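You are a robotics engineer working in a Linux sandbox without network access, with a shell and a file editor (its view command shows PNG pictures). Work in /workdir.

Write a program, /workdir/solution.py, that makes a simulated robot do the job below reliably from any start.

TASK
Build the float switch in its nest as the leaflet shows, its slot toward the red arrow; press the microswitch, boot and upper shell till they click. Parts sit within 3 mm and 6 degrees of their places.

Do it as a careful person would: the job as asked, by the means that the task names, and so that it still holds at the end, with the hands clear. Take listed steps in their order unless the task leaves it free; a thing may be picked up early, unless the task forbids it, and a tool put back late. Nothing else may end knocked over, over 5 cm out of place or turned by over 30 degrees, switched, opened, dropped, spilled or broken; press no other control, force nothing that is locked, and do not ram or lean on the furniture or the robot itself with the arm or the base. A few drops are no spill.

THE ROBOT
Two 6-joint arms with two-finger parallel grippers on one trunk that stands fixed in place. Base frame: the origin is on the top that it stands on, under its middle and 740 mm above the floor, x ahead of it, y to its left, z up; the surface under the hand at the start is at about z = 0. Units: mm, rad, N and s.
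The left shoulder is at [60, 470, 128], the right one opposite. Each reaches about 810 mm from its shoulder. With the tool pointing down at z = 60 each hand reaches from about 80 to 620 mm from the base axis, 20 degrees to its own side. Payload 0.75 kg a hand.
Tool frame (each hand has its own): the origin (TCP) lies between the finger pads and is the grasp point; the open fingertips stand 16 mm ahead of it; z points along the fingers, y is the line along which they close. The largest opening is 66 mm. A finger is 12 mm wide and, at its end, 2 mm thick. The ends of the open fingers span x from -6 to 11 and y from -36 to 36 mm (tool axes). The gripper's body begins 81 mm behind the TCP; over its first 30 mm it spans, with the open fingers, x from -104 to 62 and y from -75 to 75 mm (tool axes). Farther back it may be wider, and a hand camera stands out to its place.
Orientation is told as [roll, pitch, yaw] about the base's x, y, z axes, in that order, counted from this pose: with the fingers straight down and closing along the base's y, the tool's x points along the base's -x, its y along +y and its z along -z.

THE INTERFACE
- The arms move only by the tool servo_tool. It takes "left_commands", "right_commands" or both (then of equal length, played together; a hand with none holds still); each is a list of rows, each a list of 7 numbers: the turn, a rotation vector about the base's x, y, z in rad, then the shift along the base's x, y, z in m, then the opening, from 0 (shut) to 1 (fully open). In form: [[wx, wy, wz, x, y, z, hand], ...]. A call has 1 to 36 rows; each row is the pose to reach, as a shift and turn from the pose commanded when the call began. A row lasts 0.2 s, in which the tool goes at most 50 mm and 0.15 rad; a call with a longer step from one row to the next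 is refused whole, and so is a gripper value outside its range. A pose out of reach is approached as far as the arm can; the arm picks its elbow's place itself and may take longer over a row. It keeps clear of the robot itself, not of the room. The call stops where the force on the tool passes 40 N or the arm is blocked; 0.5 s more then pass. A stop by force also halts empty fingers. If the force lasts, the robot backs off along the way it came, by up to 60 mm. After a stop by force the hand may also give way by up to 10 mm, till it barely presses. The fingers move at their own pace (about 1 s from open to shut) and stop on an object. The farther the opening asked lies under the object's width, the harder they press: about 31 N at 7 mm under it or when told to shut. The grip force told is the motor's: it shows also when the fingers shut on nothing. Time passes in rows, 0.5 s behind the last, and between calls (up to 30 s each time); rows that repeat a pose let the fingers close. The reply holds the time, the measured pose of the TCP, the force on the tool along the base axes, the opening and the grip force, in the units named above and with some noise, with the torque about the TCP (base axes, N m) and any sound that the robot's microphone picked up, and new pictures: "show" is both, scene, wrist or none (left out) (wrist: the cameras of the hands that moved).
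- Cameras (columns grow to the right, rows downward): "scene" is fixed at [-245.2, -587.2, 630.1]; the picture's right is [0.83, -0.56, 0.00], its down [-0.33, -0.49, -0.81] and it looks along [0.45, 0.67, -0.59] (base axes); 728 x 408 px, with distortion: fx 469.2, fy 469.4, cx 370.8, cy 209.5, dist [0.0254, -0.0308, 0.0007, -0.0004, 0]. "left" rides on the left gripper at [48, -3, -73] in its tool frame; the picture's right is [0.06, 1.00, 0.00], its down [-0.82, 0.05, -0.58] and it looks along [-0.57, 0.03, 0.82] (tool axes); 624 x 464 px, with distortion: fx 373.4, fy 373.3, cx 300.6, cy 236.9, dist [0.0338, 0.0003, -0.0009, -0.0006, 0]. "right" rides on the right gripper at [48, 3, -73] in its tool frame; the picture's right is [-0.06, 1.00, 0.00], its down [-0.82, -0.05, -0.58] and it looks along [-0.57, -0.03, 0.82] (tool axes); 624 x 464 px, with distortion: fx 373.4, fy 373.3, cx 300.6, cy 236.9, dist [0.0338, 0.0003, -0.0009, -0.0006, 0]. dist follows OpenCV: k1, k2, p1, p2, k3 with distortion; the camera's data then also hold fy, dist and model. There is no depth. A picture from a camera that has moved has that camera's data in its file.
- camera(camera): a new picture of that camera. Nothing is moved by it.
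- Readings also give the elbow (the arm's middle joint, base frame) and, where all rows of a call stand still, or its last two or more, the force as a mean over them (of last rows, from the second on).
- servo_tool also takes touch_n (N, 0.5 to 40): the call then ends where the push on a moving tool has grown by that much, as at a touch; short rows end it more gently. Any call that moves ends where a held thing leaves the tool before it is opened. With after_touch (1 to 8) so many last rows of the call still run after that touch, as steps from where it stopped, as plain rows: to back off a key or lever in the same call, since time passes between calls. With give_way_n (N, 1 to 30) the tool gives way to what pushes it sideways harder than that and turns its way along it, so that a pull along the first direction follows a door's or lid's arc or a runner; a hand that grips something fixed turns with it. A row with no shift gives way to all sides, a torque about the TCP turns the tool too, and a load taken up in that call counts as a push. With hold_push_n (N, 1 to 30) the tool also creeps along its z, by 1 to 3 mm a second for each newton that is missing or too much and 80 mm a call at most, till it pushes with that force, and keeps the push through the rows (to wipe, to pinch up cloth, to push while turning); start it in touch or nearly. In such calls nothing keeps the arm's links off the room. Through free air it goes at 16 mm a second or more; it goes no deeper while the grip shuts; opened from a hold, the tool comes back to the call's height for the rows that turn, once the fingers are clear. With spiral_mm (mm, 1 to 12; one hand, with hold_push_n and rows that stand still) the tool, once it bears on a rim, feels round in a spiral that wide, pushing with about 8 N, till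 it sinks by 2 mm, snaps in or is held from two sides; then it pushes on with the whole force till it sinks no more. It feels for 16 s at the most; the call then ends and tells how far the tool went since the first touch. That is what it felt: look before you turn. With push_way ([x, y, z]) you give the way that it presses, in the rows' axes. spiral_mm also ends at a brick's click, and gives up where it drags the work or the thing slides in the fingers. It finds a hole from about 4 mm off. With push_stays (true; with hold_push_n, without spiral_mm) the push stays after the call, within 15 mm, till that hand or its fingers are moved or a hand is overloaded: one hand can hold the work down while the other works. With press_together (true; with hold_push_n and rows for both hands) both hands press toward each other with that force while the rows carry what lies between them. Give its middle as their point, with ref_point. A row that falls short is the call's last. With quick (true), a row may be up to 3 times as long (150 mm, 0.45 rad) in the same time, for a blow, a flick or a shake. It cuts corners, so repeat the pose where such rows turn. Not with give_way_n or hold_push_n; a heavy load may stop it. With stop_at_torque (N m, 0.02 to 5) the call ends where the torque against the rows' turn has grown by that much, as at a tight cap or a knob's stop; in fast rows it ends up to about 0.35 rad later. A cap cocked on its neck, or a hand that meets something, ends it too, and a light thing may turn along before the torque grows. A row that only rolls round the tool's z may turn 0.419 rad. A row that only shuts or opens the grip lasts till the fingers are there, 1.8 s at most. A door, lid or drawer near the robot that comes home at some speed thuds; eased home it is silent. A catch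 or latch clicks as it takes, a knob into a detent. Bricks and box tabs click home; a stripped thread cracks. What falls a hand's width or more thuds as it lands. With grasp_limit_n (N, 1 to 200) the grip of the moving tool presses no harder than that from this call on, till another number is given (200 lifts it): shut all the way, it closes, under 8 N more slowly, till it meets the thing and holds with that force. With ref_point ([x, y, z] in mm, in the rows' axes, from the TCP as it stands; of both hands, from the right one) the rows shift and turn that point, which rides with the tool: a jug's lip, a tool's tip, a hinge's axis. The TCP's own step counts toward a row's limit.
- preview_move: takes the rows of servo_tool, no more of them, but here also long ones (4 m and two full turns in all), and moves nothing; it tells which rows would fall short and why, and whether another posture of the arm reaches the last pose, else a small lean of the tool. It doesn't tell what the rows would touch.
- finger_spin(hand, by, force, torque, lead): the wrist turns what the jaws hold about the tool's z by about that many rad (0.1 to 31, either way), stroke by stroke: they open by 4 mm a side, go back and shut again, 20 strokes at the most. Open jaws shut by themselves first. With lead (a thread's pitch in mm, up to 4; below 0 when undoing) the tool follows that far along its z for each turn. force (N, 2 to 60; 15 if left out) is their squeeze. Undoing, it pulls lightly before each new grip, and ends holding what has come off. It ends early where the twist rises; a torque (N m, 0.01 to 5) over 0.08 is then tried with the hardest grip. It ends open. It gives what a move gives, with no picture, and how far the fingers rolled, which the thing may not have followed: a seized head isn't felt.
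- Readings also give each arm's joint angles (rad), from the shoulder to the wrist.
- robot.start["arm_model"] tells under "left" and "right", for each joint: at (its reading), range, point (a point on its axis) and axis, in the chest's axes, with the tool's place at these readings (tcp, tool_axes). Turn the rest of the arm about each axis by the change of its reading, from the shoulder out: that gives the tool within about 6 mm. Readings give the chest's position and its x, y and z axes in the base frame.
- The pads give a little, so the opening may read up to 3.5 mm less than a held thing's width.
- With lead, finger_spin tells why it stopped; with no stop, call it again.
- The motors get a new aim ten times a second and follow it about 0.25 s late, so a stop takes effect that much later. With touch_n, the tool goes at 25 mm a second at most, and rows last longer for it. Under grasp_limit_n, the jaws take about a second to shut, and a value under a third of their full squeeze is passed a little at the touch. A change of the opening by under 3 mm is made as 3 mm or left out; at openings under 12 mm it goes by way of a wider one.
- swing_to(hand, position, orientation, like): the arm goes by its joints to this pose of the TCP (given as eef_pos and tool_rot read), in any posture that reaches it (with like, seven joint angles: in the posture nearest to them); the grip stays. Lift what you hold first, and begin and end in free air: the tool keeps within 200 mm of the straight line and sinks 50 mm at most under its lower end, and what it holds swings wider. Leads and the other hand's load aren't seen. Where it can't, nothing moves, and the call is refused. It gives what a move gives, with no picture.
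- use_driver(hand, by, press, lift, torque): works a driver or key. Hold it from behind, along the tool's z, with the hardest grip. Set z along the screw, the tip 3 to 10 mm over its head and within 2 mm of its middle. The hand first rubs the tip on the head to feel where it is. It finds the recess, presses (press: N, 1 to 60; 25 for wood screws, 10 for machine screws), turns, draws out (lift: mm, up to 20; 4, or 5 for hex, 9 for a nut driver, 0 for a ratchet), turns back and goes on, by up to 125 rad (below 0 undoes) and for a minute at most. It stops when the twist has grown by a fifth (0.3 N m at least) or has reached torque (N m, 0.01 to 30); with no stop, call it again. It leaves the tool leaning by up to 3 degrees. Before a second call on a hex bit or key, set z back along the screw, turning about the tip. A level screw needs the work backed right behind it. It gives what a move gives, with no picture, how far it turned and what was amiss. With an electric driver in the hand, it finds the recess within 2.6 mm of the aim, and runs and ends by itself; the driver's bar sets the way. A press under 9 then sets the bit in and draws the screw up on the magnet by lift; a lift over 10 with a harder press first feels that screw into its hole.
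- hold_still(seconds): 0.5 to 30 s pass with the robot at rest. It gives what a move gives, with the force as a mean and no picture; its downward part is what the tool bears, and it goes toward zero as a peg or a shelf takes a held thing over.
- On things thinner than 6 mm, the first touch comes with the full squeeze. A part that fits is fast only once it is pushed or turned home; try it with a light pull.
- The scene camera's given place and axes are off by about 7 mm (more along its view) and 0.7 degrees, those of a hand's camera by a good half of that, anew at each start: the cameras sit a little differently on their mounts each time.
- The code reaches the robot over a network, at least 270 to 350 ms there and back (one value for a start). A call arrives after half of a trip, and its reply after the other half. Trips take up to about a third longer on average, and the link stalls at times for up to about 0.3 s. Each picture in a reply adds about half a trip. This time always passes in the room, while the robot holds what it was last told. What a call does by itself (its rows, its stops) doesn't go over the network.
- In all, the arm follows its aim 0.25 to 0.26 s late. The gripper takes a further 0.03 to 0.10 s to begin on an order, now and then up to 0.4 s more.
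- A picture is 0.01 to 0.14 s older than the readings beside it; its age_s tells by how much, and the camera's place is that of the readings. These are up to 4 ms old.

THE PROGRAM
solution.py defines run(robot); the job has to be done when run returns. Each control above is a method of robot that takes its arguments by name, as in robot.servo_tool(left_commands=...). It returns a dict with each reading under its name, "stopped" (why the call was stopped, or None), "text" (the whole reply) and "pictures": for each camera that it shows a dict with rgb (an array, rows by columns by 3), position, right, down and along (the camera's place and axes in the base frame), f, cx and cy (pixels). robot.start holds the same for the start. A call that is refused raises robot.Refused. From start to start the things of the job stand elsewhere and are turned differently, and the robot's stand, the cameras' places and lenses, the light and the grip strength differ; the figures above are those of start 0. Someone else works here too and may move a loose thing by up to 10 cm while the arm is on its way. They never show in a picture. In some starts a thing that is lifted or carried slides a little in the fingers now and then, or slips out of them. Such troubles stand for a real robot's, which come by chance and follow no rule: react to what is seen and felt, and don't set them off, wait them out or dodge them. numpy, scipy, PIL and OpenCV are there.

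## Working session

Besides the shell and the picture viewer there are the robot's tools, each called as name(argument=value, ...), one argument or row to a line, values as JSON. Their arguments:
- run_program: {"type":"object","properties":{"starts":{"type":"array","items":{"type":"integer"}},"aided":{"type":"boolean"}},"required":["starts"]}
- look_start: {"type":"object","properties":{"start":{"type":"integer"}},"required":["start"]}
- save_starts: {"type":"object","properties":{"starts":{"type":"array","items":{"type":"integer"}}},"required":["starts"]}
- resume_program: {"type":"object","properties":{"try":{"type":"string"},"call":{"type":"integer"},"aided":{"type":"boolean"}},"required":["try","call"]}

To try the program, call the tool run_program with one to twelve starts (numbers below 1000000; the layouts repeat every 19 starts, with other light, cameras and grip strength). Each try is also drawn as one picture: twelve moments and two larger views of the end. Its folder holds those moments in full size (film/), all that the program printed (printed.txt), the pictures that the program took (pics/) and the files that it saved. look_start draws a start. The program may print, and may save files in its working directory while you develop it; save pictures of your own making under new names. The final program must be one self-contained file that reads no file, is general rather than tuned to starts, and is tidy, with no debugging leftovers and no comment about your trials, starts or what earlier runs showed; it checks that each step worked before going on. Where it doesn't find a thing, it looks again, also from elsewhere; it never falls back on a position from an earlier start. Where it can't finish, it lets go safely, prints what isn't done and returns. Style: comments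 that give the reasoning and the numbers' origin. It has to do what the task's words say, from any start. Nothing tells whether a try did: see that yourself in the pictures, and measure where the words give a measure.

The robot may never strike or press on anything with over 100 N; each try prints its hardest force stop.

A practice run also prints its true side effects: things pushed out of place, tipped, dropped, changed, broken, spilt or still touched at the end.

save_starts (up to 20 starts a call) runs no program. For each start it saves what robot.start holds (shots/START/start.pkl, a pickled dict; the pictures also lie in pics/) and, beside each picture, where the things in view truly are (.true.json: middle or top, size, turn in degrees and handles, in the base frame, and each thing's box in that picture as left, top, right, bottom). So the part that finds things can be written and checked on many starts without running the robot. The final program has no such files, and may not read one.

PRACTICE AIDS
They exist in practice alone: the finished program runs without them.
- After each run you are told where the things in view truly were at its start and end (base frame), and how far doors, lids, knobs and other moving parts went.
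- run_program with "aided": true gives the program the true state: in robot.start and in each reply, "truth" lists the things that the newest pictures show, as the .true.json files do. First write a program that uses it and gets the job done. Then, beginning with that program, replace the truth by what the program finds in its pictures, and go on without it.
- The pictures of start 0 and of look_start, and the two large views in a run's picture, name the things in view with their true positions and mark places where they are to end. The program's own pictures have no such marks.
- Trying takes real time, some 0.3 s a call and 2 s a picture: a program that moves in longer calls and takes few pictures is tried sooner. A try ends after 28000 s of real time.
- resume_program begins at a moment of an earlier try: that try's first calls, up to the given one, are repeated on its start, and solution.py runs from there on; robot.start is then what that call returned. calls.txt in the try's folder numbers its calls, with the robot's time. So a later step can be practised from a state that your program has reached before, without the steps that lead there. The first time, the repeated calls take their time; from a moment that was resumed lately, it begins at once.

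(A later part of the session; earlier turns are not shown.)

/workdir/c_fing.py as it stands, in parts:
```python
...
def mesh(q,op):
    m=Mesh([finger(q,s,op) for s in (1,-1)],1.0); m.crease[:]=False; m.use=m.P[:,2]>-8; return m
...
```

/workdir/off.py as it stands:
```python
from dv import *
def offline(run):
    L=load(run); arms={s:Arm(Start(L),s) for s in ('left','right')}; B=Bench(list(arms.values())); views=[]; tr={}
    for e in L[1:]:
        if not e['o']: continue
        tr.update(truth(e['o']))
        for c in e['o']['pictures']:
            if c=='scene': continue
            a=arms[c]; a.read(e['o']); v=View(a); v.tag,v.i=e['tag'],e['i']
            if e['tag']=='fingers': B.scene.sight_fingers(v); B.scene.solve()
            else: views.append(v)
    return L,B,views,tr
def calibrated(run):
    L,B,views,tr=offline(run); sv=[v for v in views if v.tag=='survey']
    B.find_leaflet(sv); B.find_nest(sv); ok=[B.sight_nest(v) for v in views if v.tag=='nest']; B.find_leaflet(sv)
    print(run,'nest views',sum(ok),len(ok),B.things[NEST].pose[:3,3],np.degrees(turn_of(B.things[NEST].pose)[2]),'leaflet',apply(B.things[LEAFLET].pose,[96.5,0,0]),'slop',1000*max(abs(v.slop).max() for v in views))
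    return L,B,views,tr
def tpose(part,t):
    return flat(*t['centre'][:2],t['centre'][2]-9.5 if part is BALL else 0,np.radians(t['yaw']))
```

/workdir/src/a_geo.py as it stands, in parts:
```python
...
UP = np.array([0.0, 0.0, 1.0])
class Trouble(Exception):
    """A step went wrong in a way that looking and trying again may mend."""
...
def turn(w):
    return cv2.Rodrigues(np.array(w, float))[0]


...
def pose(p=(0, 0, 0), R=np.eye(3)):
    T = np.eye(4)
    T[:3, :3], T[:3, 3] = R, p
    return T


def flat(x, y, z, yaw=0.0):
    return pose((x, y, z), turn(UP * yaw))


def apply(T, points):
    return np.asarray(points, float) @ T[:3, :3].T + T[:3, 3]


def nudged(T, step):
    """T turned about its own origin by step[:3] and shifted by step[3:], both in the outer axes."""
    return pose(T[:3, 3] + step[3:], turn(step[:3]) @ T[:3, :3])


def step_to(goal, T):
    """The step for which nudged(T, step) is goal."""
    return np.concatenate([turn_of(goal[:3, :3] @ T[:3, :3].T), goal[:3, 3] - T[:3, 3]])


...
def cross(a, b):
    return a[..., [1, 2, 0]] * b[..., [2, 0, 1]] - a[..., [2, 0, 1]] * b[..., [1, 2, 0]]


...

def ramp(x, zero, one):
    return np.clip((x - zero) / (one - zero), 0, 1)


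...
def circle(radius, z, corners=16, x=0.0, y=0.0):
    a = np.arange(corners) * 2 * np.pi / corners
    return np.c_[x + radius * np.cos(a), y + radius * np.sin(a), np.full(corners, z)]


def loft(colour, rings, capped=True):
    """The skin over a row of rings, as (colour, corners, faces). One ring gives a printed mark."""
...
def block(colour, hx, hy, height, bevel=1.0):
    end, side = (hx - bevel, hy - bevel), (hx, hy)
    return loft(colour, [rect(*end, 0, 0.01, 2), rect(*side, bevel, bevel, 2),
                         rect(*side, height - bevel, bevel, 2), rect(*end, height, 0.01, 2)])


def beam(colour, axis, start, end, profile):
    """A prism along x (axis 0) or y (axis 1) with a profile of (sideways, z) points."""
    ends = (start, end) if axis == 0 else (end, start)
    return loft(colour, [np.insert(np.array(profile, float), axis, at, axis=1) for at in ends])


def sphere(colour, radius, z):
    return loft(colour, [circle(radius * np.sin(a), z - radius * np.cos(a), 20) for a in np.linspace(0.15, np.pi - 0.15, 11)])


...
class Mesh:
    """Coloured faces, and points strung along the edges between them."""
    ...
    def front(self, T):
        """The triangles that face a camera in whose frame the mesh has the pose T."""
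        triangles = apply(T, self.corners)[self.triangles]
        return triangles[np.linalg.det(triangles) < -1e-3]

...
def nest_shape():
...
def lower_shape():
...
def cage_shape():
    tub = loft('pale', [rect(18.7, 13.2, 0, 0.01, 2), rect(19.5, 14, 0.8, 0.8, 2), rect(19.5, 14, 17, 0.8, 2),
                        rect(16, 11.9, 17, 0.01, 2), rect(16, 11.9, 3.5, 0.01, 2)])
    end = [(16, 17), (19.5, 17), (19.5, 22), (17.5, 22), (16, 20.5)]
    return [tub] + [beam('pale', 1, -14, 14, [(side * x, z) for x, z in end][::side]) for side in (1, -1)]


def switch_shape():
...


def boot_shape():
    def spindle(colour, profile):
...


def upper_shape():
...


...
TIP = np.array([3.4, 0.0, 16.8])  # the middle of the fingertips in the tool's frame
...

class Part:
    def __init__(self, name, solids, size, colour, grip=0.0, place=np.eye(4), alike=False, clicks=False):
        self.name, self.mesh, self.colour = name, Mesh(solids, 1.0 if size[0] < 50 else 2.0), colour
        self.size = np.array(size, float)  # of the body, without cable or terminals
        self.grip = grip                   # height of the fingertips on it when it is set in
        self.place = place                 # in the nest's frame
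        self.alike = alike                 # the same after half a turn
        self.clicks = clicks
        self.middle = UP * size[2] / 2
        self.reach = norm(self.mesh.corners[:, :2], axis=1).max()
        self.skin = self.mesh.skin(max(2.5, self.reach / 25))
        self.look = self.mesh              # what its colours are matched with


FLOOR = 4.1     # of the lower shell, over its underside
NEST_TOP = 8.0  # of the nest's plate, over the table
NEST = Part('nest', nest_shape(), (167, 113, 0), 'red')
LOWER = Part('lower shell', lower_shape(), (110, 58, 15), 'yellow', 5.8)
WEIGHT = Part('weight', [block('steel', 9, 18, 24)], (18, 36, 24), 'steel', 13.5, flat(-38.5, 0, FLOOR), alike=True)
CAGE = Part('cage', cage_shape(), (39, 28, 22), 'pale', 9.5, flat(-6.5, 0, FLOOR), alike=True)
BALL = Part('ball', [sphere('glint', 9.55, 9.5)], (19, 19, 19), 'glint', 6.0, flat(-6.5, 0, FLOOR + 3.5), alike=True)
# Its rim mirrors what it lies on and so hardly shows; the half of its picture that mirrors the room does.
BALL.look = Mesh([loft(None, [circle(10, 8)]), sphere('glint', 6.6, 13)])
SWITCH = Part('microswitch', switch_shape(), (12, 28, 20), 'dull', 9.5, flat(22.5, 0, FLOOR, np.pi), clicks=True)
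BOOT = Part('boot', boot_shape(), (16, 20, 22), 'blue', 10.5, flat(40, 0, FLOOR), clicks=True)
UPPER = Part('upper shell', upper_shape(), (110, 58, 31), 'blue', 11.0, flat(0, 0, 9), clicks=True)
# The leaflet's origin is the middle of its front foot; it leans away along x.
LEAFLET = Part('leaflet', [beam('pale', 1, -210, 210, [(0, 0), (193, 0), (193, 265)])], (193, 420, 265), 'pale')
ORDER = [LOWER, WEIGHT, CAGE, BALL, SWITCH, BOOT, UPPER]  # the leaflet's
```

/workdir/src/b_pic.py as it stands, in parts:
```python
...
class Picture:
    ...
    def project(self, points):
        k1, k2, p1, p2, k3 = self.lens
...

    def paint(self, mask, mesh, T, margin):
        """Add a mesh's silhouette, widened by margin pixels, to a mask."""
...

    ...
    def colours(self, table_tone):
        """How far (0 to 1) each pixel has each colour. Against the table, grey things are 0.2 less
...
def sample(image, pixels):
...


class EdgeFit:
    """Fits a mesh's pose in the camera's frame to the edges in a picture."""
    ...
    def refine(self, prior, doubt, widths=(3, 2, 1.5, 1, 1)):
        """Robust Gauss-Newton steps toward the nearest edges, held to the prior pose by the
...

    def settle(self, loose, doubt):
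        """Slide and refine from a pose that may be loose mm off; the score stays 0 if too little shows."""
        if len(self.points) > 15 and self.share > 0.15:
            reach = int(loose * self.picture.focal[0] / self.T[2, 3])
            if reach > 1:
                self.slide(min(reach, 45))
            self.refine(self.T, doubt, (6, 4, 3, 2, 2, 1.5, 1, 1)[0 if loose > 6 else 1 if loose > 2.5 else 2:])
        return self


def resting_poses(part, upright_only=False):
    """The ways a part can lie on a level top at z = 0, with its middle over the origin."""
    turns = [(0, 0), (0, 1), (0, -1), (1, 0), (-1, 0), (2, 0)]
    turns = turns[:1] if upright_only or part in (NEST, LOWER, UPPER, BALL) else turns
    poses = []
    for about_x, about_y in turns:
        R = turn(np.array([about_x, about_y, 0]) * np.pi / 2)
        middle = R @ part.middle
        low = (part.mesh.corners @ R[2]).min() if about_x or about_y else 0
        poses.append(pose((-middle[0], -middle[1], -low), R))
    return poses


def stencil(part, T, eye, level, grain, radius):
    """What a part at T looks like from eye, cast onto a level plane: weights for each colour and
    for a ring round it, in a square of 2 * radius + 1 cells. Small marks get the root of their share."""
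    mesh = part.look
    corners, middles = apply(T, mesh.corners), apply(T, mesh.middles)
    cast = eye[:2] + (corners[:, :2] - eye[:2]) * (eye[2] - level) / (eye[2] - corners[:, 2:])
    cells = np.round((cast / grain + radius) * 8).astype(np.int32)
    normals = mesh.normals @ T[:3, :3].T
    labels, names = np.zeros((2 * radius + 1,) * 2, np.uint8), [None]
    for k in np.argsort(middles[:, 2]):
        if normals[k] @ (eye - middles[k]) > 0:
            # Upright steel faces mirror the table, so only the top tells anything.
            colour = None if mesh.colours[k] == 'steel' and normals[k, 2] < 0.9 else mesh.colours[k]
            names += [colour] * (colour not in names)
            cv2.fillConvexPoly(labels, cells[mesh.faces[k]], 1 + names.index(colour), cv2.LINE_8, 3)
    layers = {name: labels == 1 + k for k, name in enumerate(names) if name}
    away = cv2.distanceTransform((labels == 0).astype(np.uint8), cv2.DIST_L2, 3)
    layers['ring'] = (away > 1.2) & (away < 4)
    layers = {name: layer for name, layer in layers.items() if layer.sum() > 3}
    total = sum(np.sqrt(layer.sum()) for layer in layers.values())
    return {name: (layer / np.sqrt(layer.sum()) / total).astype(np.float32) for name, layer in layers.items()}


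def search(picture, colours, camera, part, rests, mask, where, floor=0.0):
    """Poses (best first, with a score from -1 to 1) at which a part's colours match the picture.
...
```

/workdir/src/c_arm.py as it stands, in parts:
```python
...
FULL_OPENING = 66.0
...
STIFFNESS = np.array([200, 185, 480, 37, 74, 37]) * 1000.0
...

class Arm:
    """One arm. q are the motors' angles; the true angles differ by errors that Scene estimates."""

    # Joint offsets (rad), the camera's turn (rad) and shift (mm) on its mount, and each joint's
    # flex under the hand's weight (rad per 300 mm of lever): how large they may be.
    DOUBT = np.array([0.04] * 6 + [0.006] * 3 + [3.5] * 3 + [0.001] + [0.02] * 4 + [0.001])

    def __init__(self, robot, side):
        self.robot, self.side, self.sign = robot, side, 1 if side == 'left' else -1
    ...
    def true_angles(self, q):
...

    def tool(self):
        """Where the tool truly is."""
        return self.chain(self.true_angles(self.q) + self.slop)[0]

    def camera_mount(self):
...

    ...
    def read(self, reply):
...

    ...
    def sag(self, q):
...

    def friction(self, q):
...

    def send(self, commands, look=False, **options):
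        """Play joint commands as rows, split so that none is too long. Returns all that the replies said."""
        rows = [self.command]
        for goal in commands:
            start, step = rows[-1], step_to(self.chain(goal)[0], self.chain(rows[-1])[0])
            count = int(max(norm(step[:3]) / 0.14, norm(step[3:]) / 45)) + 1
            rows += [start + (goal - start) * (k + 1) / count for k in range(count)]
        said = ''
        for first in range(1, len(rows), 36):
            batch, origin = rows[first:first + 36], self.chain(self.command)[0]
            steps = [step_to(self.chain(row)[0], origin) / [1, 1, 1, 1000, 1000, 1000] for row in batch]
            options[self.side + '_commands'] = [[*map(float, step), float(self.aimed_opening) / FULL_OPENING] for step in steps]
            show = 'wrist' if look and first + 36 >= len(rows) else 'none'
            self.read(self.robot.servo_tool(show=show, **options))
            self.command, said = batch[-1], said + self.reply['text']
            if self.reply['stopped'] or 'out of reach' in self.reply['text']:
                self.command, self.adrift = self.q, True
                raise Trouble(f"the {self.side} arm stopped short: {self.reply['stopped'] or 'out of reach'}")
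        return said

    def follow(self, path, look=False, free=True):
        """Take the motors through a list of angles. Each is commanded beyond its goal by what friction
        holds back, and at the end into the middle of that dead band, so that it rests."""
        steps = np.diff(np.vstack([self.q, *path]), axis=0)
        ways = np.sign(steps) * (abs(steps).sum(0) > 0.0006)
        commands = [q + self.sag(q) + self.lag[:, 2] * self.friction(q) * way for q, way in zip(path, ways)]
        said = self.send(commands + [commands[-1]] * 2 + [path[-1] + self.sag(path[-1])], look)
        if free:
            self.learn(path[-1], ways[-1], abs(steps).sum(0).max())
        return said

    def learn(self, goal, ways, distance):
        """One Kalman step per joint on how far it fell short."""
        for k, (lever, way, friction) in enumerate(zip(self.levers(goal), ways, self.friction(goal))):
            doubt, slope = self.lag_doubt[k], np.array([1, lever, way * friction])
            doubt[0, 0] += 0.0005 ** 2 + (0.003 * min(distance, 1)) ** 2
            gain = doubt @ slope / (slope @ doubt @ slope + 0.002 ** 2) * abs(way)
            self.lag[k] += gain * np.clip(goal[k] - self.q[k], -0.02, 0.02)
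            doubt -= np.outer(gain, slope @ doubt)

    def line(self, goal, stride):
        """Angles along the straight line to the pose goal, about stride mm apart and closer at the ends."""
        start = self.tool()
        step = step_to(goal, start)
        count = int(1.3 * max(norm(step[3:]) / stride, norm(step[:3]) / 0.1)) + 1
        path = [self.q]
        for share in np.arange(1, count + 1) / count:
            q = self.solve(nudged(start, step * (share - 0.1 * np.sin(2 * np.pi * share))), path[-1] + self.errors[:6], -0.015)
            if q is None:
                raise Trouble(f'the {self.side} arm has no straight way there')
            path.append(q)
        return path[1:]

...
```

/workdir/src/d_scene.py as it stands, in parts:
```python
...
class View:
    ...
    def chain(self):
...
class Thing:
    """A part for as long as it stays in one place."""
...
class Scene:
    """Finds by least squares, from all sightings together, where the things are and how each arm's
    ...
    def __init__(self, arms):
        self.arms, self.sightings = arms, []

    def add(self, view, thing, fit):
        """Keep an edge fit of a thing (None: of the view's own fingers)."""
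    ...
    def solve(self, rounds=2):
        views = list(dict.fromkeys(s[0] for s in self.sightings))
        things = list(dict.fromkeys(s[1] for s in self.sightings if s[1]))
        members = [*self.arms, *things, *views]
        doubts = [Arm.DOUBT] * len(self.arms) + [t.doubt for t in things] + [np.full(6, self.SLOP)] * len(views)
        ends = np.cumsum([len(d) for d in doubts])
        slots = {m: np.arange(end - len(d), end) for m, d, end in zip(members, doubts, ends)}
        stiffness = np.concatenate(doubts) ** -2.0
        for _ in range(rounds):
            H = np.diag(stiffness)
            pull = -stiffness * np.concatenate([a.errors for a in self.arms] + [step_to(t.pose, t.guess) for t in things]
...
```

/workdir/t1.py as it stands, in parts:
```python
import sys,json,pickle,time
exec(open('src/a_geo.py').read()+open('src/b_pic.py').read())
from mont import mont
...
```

```bash
cd /workdir && python3 - <<'E'
p='src/a_geo.py'; s=open(p).read()
a=s.index("class Part:"); 
s=s[:a]+'''class Part:
    def __init__(self, name, solids, size, colour, grip=0.0, place=np.eye(4), alike=False, clicks=False):
        self.name, self.mesh, self.colour = name, Mesh(solids, 1.0 if size[0] < 50 else 2.0), colour
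        self.size = np.array(size, float)  # of the body, without cable or terminals
        self.grip = grip                   # height of the fingertips on it: just clear of what it is set into
        self.place = place                 # in the lower shell's frame, and that one's in the nest's
        self.alike = alike                 # the same after half a turn
        self.clicks = clicks
        self.look = self.mesh              # what its colours are matched with
        self.middle = UP * size[2] / 2
        self.reach = norm(self.mesh.corners[:, :2], axis=1).max()
        self.skin, self.hull = self.mesh.skin(max(2.5, self.reach / 25)), hull(self.mesh.corners)


FLOOR = 4.1     # of the lower shell, over its underside
NEST_TOP = 8.0  # of the nest's plate, over the table
NEST = Part('nest', nest_shape(), (167, 113, 0), 'red')
LOWER = Part('lower shell', lower_shape(), (110, 58, 15), 'yellow', 5.8)
WEIGHT = Part('weight', [block('steel', 9, 18, 24)], (18, 36, 24), 'steel', 13.5, flat(-38.5, 0, FLOOR), alike=True)
CAGE = Part('cage', cage_shape(), (39, 28, 22), 'pale', 9.5, flat(-6.5, 0, FLOOR), alike=True)
BALL = Part('ball', [sphere('glint', 9.55, 9.5)], (19, 19, 19), 'glint', 6.5, flat(-6.5, 0, FLOOR + 3.5), alike=True)
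SWITCH = Part('microswitch', switch_shape(), (12, 28, 20), 'dull', 9.5, flat(22.5, 0, FLOOR, np.pi), clicks=True)
BOOT = Part('boot', boot_shape(), (16, 20, 22), 'blue', 10.5, flat(40, 0, FLOOR), clicks=True)
UPPER = Part('upper shell', upper_shape(), (110, 58, 31), 'blue', 11.0, flat(0, 0, 9), clicks=True)
ORDER = [LOWER, WEIGHT, CAGE, BALL, SWITCH, BOOT, UPPER]  # the leaflet's
# The ball's rim mirrors what it lies on and so hardly shows; the half of its picture that mirrors the room does.
BALL.look = Mesh([loft(None, [circle(10, 8)]), sphere('glint', 6.6, 13)])
# The leaflet's origin is the middle of its front foot; it leans away along x. Its place is found only
# to about 15 mm, so the hand keeps clear of a larger one.
LEAFLET = Part('leaflet', [beam('pale', 1, -210, 210, [(0, 0), (193, 0), (193, 265)])], (193, 420, 265), 'pale')
LEAFLET.skin = LEAFLET.skin * [1, 1.1, 1] - ramp(LEAFLET.skin[:, 2:], 0, 50) * [20, 0, 0]
'''
s=s.replace('''def ramp(''','''def hull(points):
    """The planes round some points, as rows of outward normal and offset."""
    return np.unique(ConvexHull(points).equations.round(3), axis=0)


def apart(a, b, lever):
    """How far two poses differ in mm, a turn counted at this lever."""
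    return norm(step_to(a, b) * ([lever] * 3 + [1] * 3))


def ramp(''')
open(p,'w').write(s)

p='src/b_pic.py'; s=open(p).read()
s=s.replace('''    def settle(self, loose, doubt):
''','''    def settle(self, loose, doubt, prior=None):
''').replace("self.refine(self.T, doubt, (6,","self.refine(self.T if prior is None else prior, doubt, (6,")
a=s.index("def resting_poses("); b=s.index("def stencil(")
s=s[:a]+'''def rested(part, T):
    """The pose nearest to T in which a part lies flat on the table."""
    up = T[:3, np.argmax(abs(T[2, :3]))]
    up = up * np.sign(up[2])
    axis = cross(up, UP)
    R = turn(axis / np.sinc(np.arcsin(norm(axis)) / np.pi)) @ T[:3, :3]
    x, y, _ = apply(T, part.middle) - R @ part.middle
    return pose((x, y, -(part.mesh.corners @ R[2]).min()), R)


def resting_poses(part, tumbled):
    """The ways a part may lie, with its middle over the origin. Only the microswitch is laid out on its side."""
    turns = [(0, 0), (0, 1), (0, -1), (1, 0), (-1, 0), (2, 0)]
    turns = turns[:1] if part in (NEST, LOWER, UPPER, BALL) else turns if tumbled else turns[:3 if part is SWITCH else 1]
    turns = [turn(np.array([*quarters, 0]) * np.pi / 2) for quarters in turns]
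    return [np.eye(4) if R[2, 2] > 0.9 else rested(part, pose(-R @ part.middle, R)) for R in turns]


'''+s[b:]
open(p,'w').write(s)

p='src/c_arm.py'; s=open(p).read()
s=s.replace("self.command, self.adrift = self.q, True\n","# The commanded pose has become the measured one, to within the arm's sag.\n                self.command = self.q\n                self.lag_doubt[:, 0, 0] += 0.005 ** 2\n")
s=s.replace('''        return self.chain(self.true_angles(self.q) + self.slop)[0]
''','''        return self.chain(self.true_angles(self.q if q is None else q) + self.slop)[0]
''').replace('''    def tool(self):
        """Where the tool truly is."""''','''    def tool(self, q=None):
        """Where the tool truly is, or would be at the motor angles q."""''')
a=s.index("    def follow(")
s=s[:a]+'''    def lead(self, q, ways):
        """The command that drags each joint to q against its friction, coming this way."""
        return q + self.sag(q) + self.lag[:, 2] * self.friction(q) * ways

    def follow(self, path, look=False, free=True):
        """Take the motors through a list of angles. At the end the command goes back to the middle
        of the band in which friction holds each joint, so that it rests."""
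        steps = np.diff(np.vstack([self.q, *path]), axis=0)
        ways = np.sign(steps) * (abs(steps).sum(0) > 0.0006)
        commands = [self.lead(q, way) for q, way in zip(path, ways)]
        said = self.send(commands + [commands[-1]] * 2 + [self.lead(path[-1], 0)], look)
        if free:
            self.learn(path[-1], ways[-1], abs(steps).sum(0).max())
        return said

'''+s[s.index("    def learn("):s.index("    def line(")]+'''    def line(self, goal, stride, start=None):
        """Angles along the straight line from the angles start to the pose goal, about stride mm apart."""
        path = [self.q if start is None else start]
        origin = self.tool(path[0])
        step = step_to(goal, origin)
        for share in eased(max(norm(step[3:]) / stride, norm(step[:3]) / 0.1)):
            path.append(self.solve(nudged(origin, step * share), path[-1] + self.errors[:6], -0.012))
            if path[-1] is None:
                raise Trouble(f'the {self.side} arm has no straight way there')
        return path[1:]

    def go(self, goal, stride=15.0, look=False, free=True):
        return self.follow(self.line(goal, stride), look, free)

    def push(self, q, force):
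        """How far beyond the angles q the soft joints must be commanded for the fingertips to press down with force N."""
        T, axes, pivots = self.chain(self.true_angles(q))
        return -cross(axes, apply(T, TIP) - pivots)[:, 2] * force / STIFFNESS

    def jaws(self, opening, look=False):
        self.aimed_opening = float(np.clip(opening, 0, FULL_OPENING))
        return self.send([self.command] * 2, look)
'''
s=s.replace('''class Arm:''','''def eased(steps):
    """Shares of a move up to 1 that start and end gently, none larger than 1 / steps."""
    count = int(1.6 * steps) + 1
    shares = np.arange(1, count + 1) / count
    return shares - 0.1 * np.sin(2 * np.pi * shares)


class Arm:''')
open(p,'w').write(s)

p='src/d_scene.py'; s=open(p).read()
s=s.replace('''        self.arms, self.sightings = arms, []
''','''        self.arms, self.sightings = arms, []
        self.lasting = None  # so many first sightings stay; of the others, the latest 50
''')
s=s.replace('''        views = list(dict.fromkeys(s[0] for s in self.sightings))
''','''        if self.lasting:
            del self.sightings[self.lasting:-50]
        views = list(dict.fromkeys(s[0] for s in self.sightings))
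''')
open(p,'w').write(s)
E
cat > src/e_bench.py <<'E'


class Bench:
    """What stands on the table, as far as the hand cameras have shown it."""

    # Of a part's edges, 65 % and more find contrast where it truly lies, 60 % at the most elsewhere.
    SURE = 0.62

    def __init__(self, arms):
        self.scene, self.things = Scene(arms), {}

    def neighbours(self, part, T, gap):
        """The other things whose outline, seen from above, comes within gap mm of the part at T."""
        def close(other, at):
            points = apply(inv(at) @ T, part.skin[::5]) - other.middle
            return (abs(points) < other.size / 2 + gap + 100 * abs(at[2, :3]).round()).all(1).any()
        return [other for other, thing in self.things.items() if other not in (part, LEAFLET) and close(other, thing.pose)]

    def lies_on(self, part, T):
        return [other for other in self.neighbours(part, T, -2) if other is NEST or other is LOWER and part is not NEST]

    def note(self, part, T):
        """A part now lies at T: flat on the table, unless it lies over the nest or the lower shell."""
        tilt, height = (0.1, 5) if self.lies_on(part, T) else (0.002, 0.1)
        self.things[part] = Thing(part, T if height > 1 else rested(part, T), (tilt, tilt, 1, 50, 50, height))

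    def fit(self, view, part, T, loose, tilt=0.02):
        """Fit a part's edges to a view, from the pose T that may be loose mm and tilt rad off."""
        to_camera = inv(view.camera())
        screens = view.screens + [other.mesh.front(to_camera @ self.things[other].pose) for other in self.neighbours(part, T, 30)]
        doubt = turned_doubt(to_camera, [tilt, tilt, tilt + 0.03 * loose] + [loose + 1] * 3)
        fit = EdgeFit(view.picture, part.mesh, to_camera @ T, screens).settle(loose, doubt)
        if loose > 2 and fit.score > 0.3:
            # From the better pose other edges show, and those that had settled wrongly get another chance.
            return max(fit, EdgeFit(view.picture, part.mesh, fit.T, screens).settle(loose, doubt), key=lambda f: f.score)
        return fit

    def sight(self, view, part, loose=2.0, sure=SURE):
        """Look for a known thing where it is expected; tells whether it is there."""
        thing = self.things[part]
        fit = self.fit(view, part, thing.pose, loose)
        trace('    sight', part.name, round(fit.score, 2), round(fit.share, 2), step_to(view.camera() @ fit.T, thing.pose) * DEG)
        if fit.score > sure:
            self.scene.add(view, thing, fit)
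        return fit.score > sure

    def matches(self, view, part, tumbled, floor, where):
        """Where a part's colours match a view, leaving out what other things cover (but not those it may lie on)."""
        camera, mask = view.camera(), view.picture.covered.copy()
        for other, thing in self.things.items():
            if other is not part and not (floor and other in (NEST, LOWER)):
                view.picture.paint(mask, other.mesh, inv(camera) @ thing.pose, 1)
        return search(view.picture, view.colours(), camera, part, resting_poses(part, tumbled), mask, where, floor)

    def candidate(self, view, part, where, tumbled=False, floor=0.0, tilt=0.03):
        """Of the best few matches in a view, the one that suits colours and edges best: (merit, pose, fit) or None."""
        found = []
        for score, T in self.matches(view, part, tumbled, floor, where):
            if len(found) < 3 + 3 * tumbled and score > 0.25 and all(apart(T, other, 60) > 20 for _, other, _ in found):
                fit = self.fit(view, part, T, 8 if part is NEST else 3, tilt)
                found.append((score * fit.score, T, fit))
        return max(found, key=lambda entry: entry[0], default=None)

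    # ------------------------------------------------------------ the leaflet and the nest

    def find_leaflet(self, views):
        """Its foot is the straight line, across the way ahead, with table before it and paper behind."""
        x, y = np.mgrid[280:620:3.0, -520:520:3.0]
        votes, counts = np.zeros((2, *x.shape)), np.zeros(x.shape)
        for view in views:
            points = apply(inv(view.camera()), np.dstack([x, y, 0 * x]))
            pixels = view.picture.project(points)
            usable = view.picture.usable(pixels) & (points[..., 2] > 20)
            votes += [sample(view.colours()[name], pixels) * usable for name in ('table', 'pale')]
            counts += usable
        table, paper = votes / np.maximum(counts, 1)
        at_x, at_y, yaw = np.mgrid[320:560:3.0, -260:260:10.0, -0.5:0.5:0.025].reshape(3, -1, 1)
        along, score = np.linspace(-205, 205, 30), 0
        for behind, image in ((-20, table), (-6, table), (6, paper - table), (20, paper - table)):
            rows = (at_x + behind * np.cos(yaw) - along * np.sin(yaw) - x[0, 0]) / 3
            columns = (at_y + behind * np.sin(yaw) + along * np.cos(yaw) - y[0, 0]) / 3
            score += image[np.clip(rows, 0, len(x) - 1).astype(int), np.clip(columns, 0, x.shape[1] - 1).astype(int)].mean(1)
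        best = score.argmax(), 0
        self.things[LEAFLET] = Thing(LEAFLET, flat(at_x[best], at_y[best], 0, yaw[best]))

    def before_leaflet(self, x, y):
        T = inv(self.things[LEAFLET].pose)
        return (T[0, 0] * x + T[0, 1] * y + T[0, 3] < 0) | (abs(T[1, 0] * x + T[1, 1] * y + T[1, 3]) > 225)

    def sight_nest(self, view):
        """Its plate and frame have parallel edges, on which a wrong fit gets up to 62 %: ask for more."""
        if not self.sight(view, NEST, 6, 0.7):
            found = self.candidate(view, NEST, self.before_leaflet, floor=NEST_TOP, tilt=0.06)
            if not found or found[2].score < 0.7 or apart(found[1], self.things[NEST].pose, 100) > 90:
                return False
            self.scene.add(view, self.things[NEST], found[2])
        self.scene.solve(3)
        return True

    def find_nest(self, views):
        found = [(self.candidate(view, NEST, self.before_leaflet, floor=NEST_TOP, tilt=0.06), view) for view in views]
        found = sorted(((*entry, view) for entry, view in found if entry and entry[2].score > 0.7), key=lambda entry: -entry[0])
        # Only in a view of most of it do the arrow and the ring tell one end from the other.
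        if found and found[0][0] > 0.4:
            self.note(NEST, found[0][1])
            for *_, view in found:
                self.sight_nest(view)

    # ------------------------------------------------------------ the parts

    def find_parts(self, views, parts, tumbled=False, floor=0.0):
        """Find parts, the surest first: several are grey, and one that is found hides its place from the others."""
        missing = [part for part in parts if part not in self.things and part is not BALL]
        found = [(self.candidate(view, part, self.before_leaflet, tumbled, floor), part, view) for view in views for part in missing]
        found = sorted(((*entry, part, view) for entry, part, view in found if entry), key=lambda entry: -entry[0])
        for merit, T, fit, part, view in found:
            taken = set(self.neighbours(part, T, -2)) - ({NEST, LOWER} if floor else set())
            if part not in self.things and merit > 0.36 and fit.score > self.SURE and not taken:
                trace('  found', part.name, round(merit, 2), round(fit.score, 2), T[:3, 3], T[2, :3], [round(m, 2) for m, t, _, p, _ in found if p is part and apart(t, T, 30) > 25][:1], [(p.name, round(m, 2)) for m, t, _, p, _ in found if p is not part and apart(t, T, 0) < 20][:1])
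                self.note(part, T)
                self.scene.add(view, self.things[part], fit)
                self.scene.solve()
                for _, other_T, other_fit, other, other_view in found:
                    if other is part and other_view is not view and other_fit.score > 0.66 and apart(other_T, T, 40) < 25:
                        self.scene.add(other_view, self.things[part], other_fit)
                self.scene.solve()
        if 0 < sum(part not in self.things for part in missing) < len(missing):
            self.find_parts(views, parts, tumbled, floor)
        elif BALL in parts and BALL not in self.things:
            merit, T = max((self.ball_in(view, self.before_leaflet) for view in views), key=lambda entry: entry[0])
            trace('  found ball', round(merit, 2), T[:3, 3])
            if merit > 0.62:
                self.things[BALL] = Thing(BALL, T)

    def ball_on(self, view, T, half):
        """On the pale nest or cage the ball's colour tells nothing, but nothing else there is as busy.
        How busy the best place within half mm (x, y) of T is, and that place."""
        x, y = np.mgrid[-half[0] - 8:half[0] + 8.5, -half[1] - 8:half[1] + 8.5]
        points = apply(inv(view.camera()) @ T, np.dstack([x, y, 0 * x + 11]))
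        pixels = view.picture.project(points)
        disc = cv2.getStructuringElement(cv2.MORPH_ELLIPSE, (17, 17)).astype(np.float32)
        busy = np.sqrt(sample(view.colours()['busy'], pixels)) * (view.picture.usable(pixels) & (points[..., 2] > 20))
        _, best, _, (column, row) = cv2.minMaxLoc(cv2.matchTemplate(busy, disc / disc.sum(), cv2.TM_CCORR))
        return best ** 2, T @ flat(row - half[0], column - half[1], 0)

    def ball_in(self, view, where):
        """The likeliest place of the ball in a view, on the table, the lower shell or the nest: (merit, pose)."""
        found = [(0, np.eye(4))] + self.matches(view, BALL, False, 0, where)[:1]
        shell = self.things.get(LOWER)
        if shell:
            def over_shell(x, y):
                return (abs(apply(inv(shell.pose), np.stack([x, y, 0 * x], -1))[..., :2]) < LOWER.size[:2] / 2).all(-1)
            floor, skin = shell.pose[2, 3] + 8, apply(shell.pose, LOWER.skin)
            for _ in range(2):
                # Its height follows from its place, as it lies on floor, ribs or wall, and the other way round.
                on_shell = self.matches(view, BALL, False, floor, over_shell)[:1]
                for _, T in on_shell:
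                    rises = 9.5 ** 2 - ((skin[:, :2] - T[:2, 3]) ** 2).sum(1)
                    floor = np.max((skin[:, 2] + np.sqrt(abs(rises)))[rises > 0], initial=10) - 9.5
            found += [(score, flat(T[0, 3], T[1, 3], floor)) for score, T in on_shell]
        if not shell or not self.lies_on(LOWER, shell.pose):
            # An empty nest is up to 0.035 busy, the ball 0.058 and more.
            busy, T = self.ball_on(view, self.things[NEST].pose, (46, 20))
            found.append((float(0.9 * ramp(busy, 0.02, 0.058)), pose(T[:3, 3])))
        return max(found, key=lambda entry: entry[0] * bool(where(*entry[1][:2, 3])))

    def locate(self, view, part, loose):
        """See a loose part from near by, where it was or wherever it has been moved to in this view."""
        old = self.things[part].pose

        def near(x, y):
            return (np.hypot(x - old[0, 3], y - old[1, 3]) < 140) & self.before_leaflet(x, y)
        if part is BALL:
            merit, T = self.ball_in(view, near)
            trace('    ball', round(merit, 2), T[:3, 3] - old[:3, 3])
            if merit > 0.55:
                self.things[BALL] = Thing(BALL, pose(T[:3, 3], old[:3, :3]))
            return merit > 0.55
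        fit = self.fit(view, part, old, loose, 0.1 if self.lies_on(part, old) else 0.02)
        trace('    locate', part.name, round(fit.score, 2), round(fit.share, 2), step_to(view.camera() @ fit.T, old) * DEG)
        if fit.score < 0.68:
            found = self.candidate(view, part, near, tumbled=True)
            trace('    instead', found and (round(found[0], 2), round(found[2].score, 2), step_to(found[1], old) * DEG))
            if found and found[0] > 0.36 and found[2].score > fit.score + 0.05:
                fit = found[2]
        if fit.score < self.SURE - 0.07 * (loose <= 2):
            return False
        T = view.camera() @ fit.T
        # Earlier sightings count only as long as it hasn't stirred.
        if loose > 2 or apart(T, old, 30) > 6:
            self.note(part, T)
        self.scene.add(view, self.things[part], fit)
        return True

    def see_load(self, view):
        """Fit what the hand holds. The jaws centre and square it, but it may slide and pitch between them."""
        load, to_camera = view.arm.load, inv(view.arm.camera_mount())
        fit = None
        if load.part is not BALL:
            doubt, prior = turned_doubt(to_camera, (0.01, 0.05, 0.01, 1.0, 0.4, 1.5)), to_camera @ load.guess
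            for loose, pitch in ((1.5, 0), (6, 0), (6, 0.15), (6, -0.15), (6, 0.3), (6, -0.3)):
                T = to_camera @ pose(TIP, turn([0, pitch, 0])) @ pose(-TIP) @ load.pose
                other = EdgeFit(view.picture, load.part.mesh, T).settle(loose, doubt, prior)
                fit = other if not fit or other.score > fit.score + 0.06 else fit
                if fit.score > 0.68:
                    break
            trace('    load', round(fit.score, 2), round(fit.share, 2), step_to(inv(to_camera) @ fit.T, load.guess) * DEG)
            if fit.score > 0.5:
                load.pose = inv(to_camera) @ fit.T
        view.screens = [load.part.mesh.front(to_camera @ load.pose)]
        return not fit or fit.score > 0.5
E
python3 - <<'E'
p='/workdir/src/a_geo.py'; s=open(p).read()
s=s.replace('''def ramp(''','''def turned_doubt(T, doubts):
    """The covariance of a step that has these standard deviations along T's own axes."""
    axes = np.kron(np.eye(2), T[:3, :3]) * doubts
    return axes @ axes.T


def ramp(''')
open(p,'w').write(s)
p='/workdir/src/dev_log.py'; s=open(p).read()
s+='''DEG = np.array([57.3] * 3 + [1] * 3)
TRACE = []
def trace(*a):
    TRACE.append(' '.join(map(str, a)).replace('np.float64', '').replace('np.float32', ''))
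    if VERBOSE: print(TRACE[-1])
VERBOSE = False
'''
open(p,'w').write(s)
E
cat > t6.py <<'E'
from off import *
import dv
for run in ('008_start11','008_start13','008_start16','008_start4'):
    dv.VERBOSE=False
    L,B,views,tr=calibrated(run); t0=time.time(); dv.VERBOSE=True
    B.find_parts([v for v in views if v.tag in('survey','nest')],ORDER); print('time',time.time()-t0)
    print('  err',' '.join('%s%s'%(p.name[:5],apply(B.things[p].pose,p.middle+[10*(p is BOOT),0,0])-tr[p]['centre']) if p in B.things else p.name+' MISSING' for p in ORDER))
E
time python3 t6.py
```

```text
008_start11 nest views 7 7 [ 238.1 -134.3    8. ] -90.86244315253839 leaflet [534.6 -99.2   0. ] slop 0.833284467839714
  found weight 0.8 0.83 [198.5   3.    0. ] [0. 0. 1.] [0.47] [('microswitch', 0.32)]
  found cage 0.7 0.77 [277.9 178.2   0. ] [0. 0. 1.] [0.68] [('weight', 0.47)]
  found microswitch 0.65 0.85 [ 153.4 -160.8    6. ] [-1.  0.  0.] [0.4] [('weight', 0.27)]
  found boot 0.61 0.85 [ 228.4 -296.9    0. ] [0. 0. 1.] [] []
  found upper shell 0.6 0.97 [   6.9 -119.4    0. ] [0. 0. 1.] [] []
  found lower shell 0.57 0.68 [340.2 -50.6   0. ] [0. 0. 1.] [0.53] []
  found ball 0.9 [251.6 -97.3   8.1]
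time 70.05453443527222
  err lower[-2.2 -5.9 -0.5] weigh[-1.1 -5.2  0. ] cage[ 1.6 -4.8  0. ] ball[-3.4 -7.3 -0.4] micro[-2.6 -4.2 -0. ] boot[-5.5 -4.6 -0. ] upper[-2.2 -1.9 -0.5]
008_start13 nest views 14 14 [291.3 -81.7   8. ] -89.98516756965712 leaflet [519.4 -89.2   0. ] slop 0.6164659206177219
  found weight 0.85 0.89 [315.9  58.3   0. ] [0. 0. 1.] [0.37] [('microswitch', 0.33)]
  found cage 0.75 0.84 [87.7 51.7  0. ] [0. 0. 1.] [0.54] [('microswitch', 0.41)]
  found microswitch 0.67 0.84 [ 215.4 -186.4    6. ] [-1.  0.  0.] [0.6] [('weight', 0.36)]
  found boot 0.61 0.81 [ 255.3 -251.2    0. ] [0. 0. 1.] [] []
  found lower shell 0.61 0.78 [250.6  82.8   0. ] [0. 0. 1.] [0.23] []
  found upper shell 0.41 0.98 [ 114.8 -124.     0. ] [0. 0. 1.] [] [('cage', 0.15)]
  found ball 0.83 [255.4 100.    4.1]
time 104.42828154563904
  err lower[ 1.8 -2.2 -0.5] weigh[ 1.9 -2.4 -0.1] cage[ 2.2 -2.1  0. ] ball[ 2.4 -2.  -0.4] micro[ 1.8 -2.5  0. ] boot[ 0.8 -2.3 -0.1] upper[ 1.3 -0.8 -0.5]
008_start16 nest views 14 14 [291.1  20.6   8. ] -90.41592908072845 leaflet [461.5 157.6   0. ] slop 0.744593013554045
  found weight 0.81 0.84 [278.  303.8   0. ] [0. 0. 1.] [0.45] [('microswitch', 0.36)]
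  found cage 0.74 0.82 [198.5  18.5   0. ] [0. 0. 1.] [0.66] [('weight', 0.45)]
  found microswitch 0.68 0.83 [ 310.8 -104.4    6. ] [1. 0. 0.] [0.63] [('weight', 0.29)]
  found boot 0.63 0.82 [ 298.2 -296.9    0. ] [0. 0. 1.] [] []
  found upper shell 0.59 0.97 [204.4 -89.6   0. ] [0. 0. 1.] [0.14] [('lower shell', 0.1)]
  found lower shell 0.58 0.76 [252.9 220.7   0. ] [0. 0. 1.] [0.1] []
  found ball 0.9 [294.  197.6  14.9]
time 114.83694314956665
  err lower[ 1.5  0.5 -0.5] weigh[ 2.6  0.9 -0. ] cage[0.8 1.1 0.1] ball[2.  0.6 2.4] micro[-0.2  0.8 -0. ] boot[-1.4  1.2 -0. ] upper[ 0.1  1.5 -0.5]
008_start4 nest views 12 12 [235.3  73.7   8. ] -89.78476097488623 leaflet [461.4 155.2   0. ] slop 0.8930662603297423
  found weight 0.81 0.83 [154.5  72.7   0. ] [0. 0. 1.] [0.43] [('microswitch', 0.25)]
  found cage 0.64 0.72 [96.  16.6  0. ] [0. 0. 1.] [0.57] [('weight', 0.43)]
  found boot 0.61 0.81 [290.2 -69.9   0. ] [0. 0. 1.] [] []
  found microswitch 0.61 0.85 [282.2 175.8   6. ] [-1.  0.  0.] [0.33] [('weight', 0.36)]
  found lower shell 0.56 0.8 [117.2 305.7   0. ] [0. 0. 1.] [0.09] []
  found upper shell 0.55 0.98 [ 133.2 -174.5    0. ] [0. 0. 1.] [] [('lower shell', 0.09)]
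  found ball 0.84 [107.8 121.    0. ]
time 66.64551854133606
  err lower[-5.1  2.3 -0.5] weigh[-4.7  2.6 -0.1] cage[-4.7  2.6  0. ] ball[-4.2  2.  -0.5] micro[-4.8  3.9  0. ] boot[-4.   3.2 -0. ] upper[-4.3  2.7 -0.5]
real	6m23.965s
user	6m50.532s
sys	0m1.841s
```

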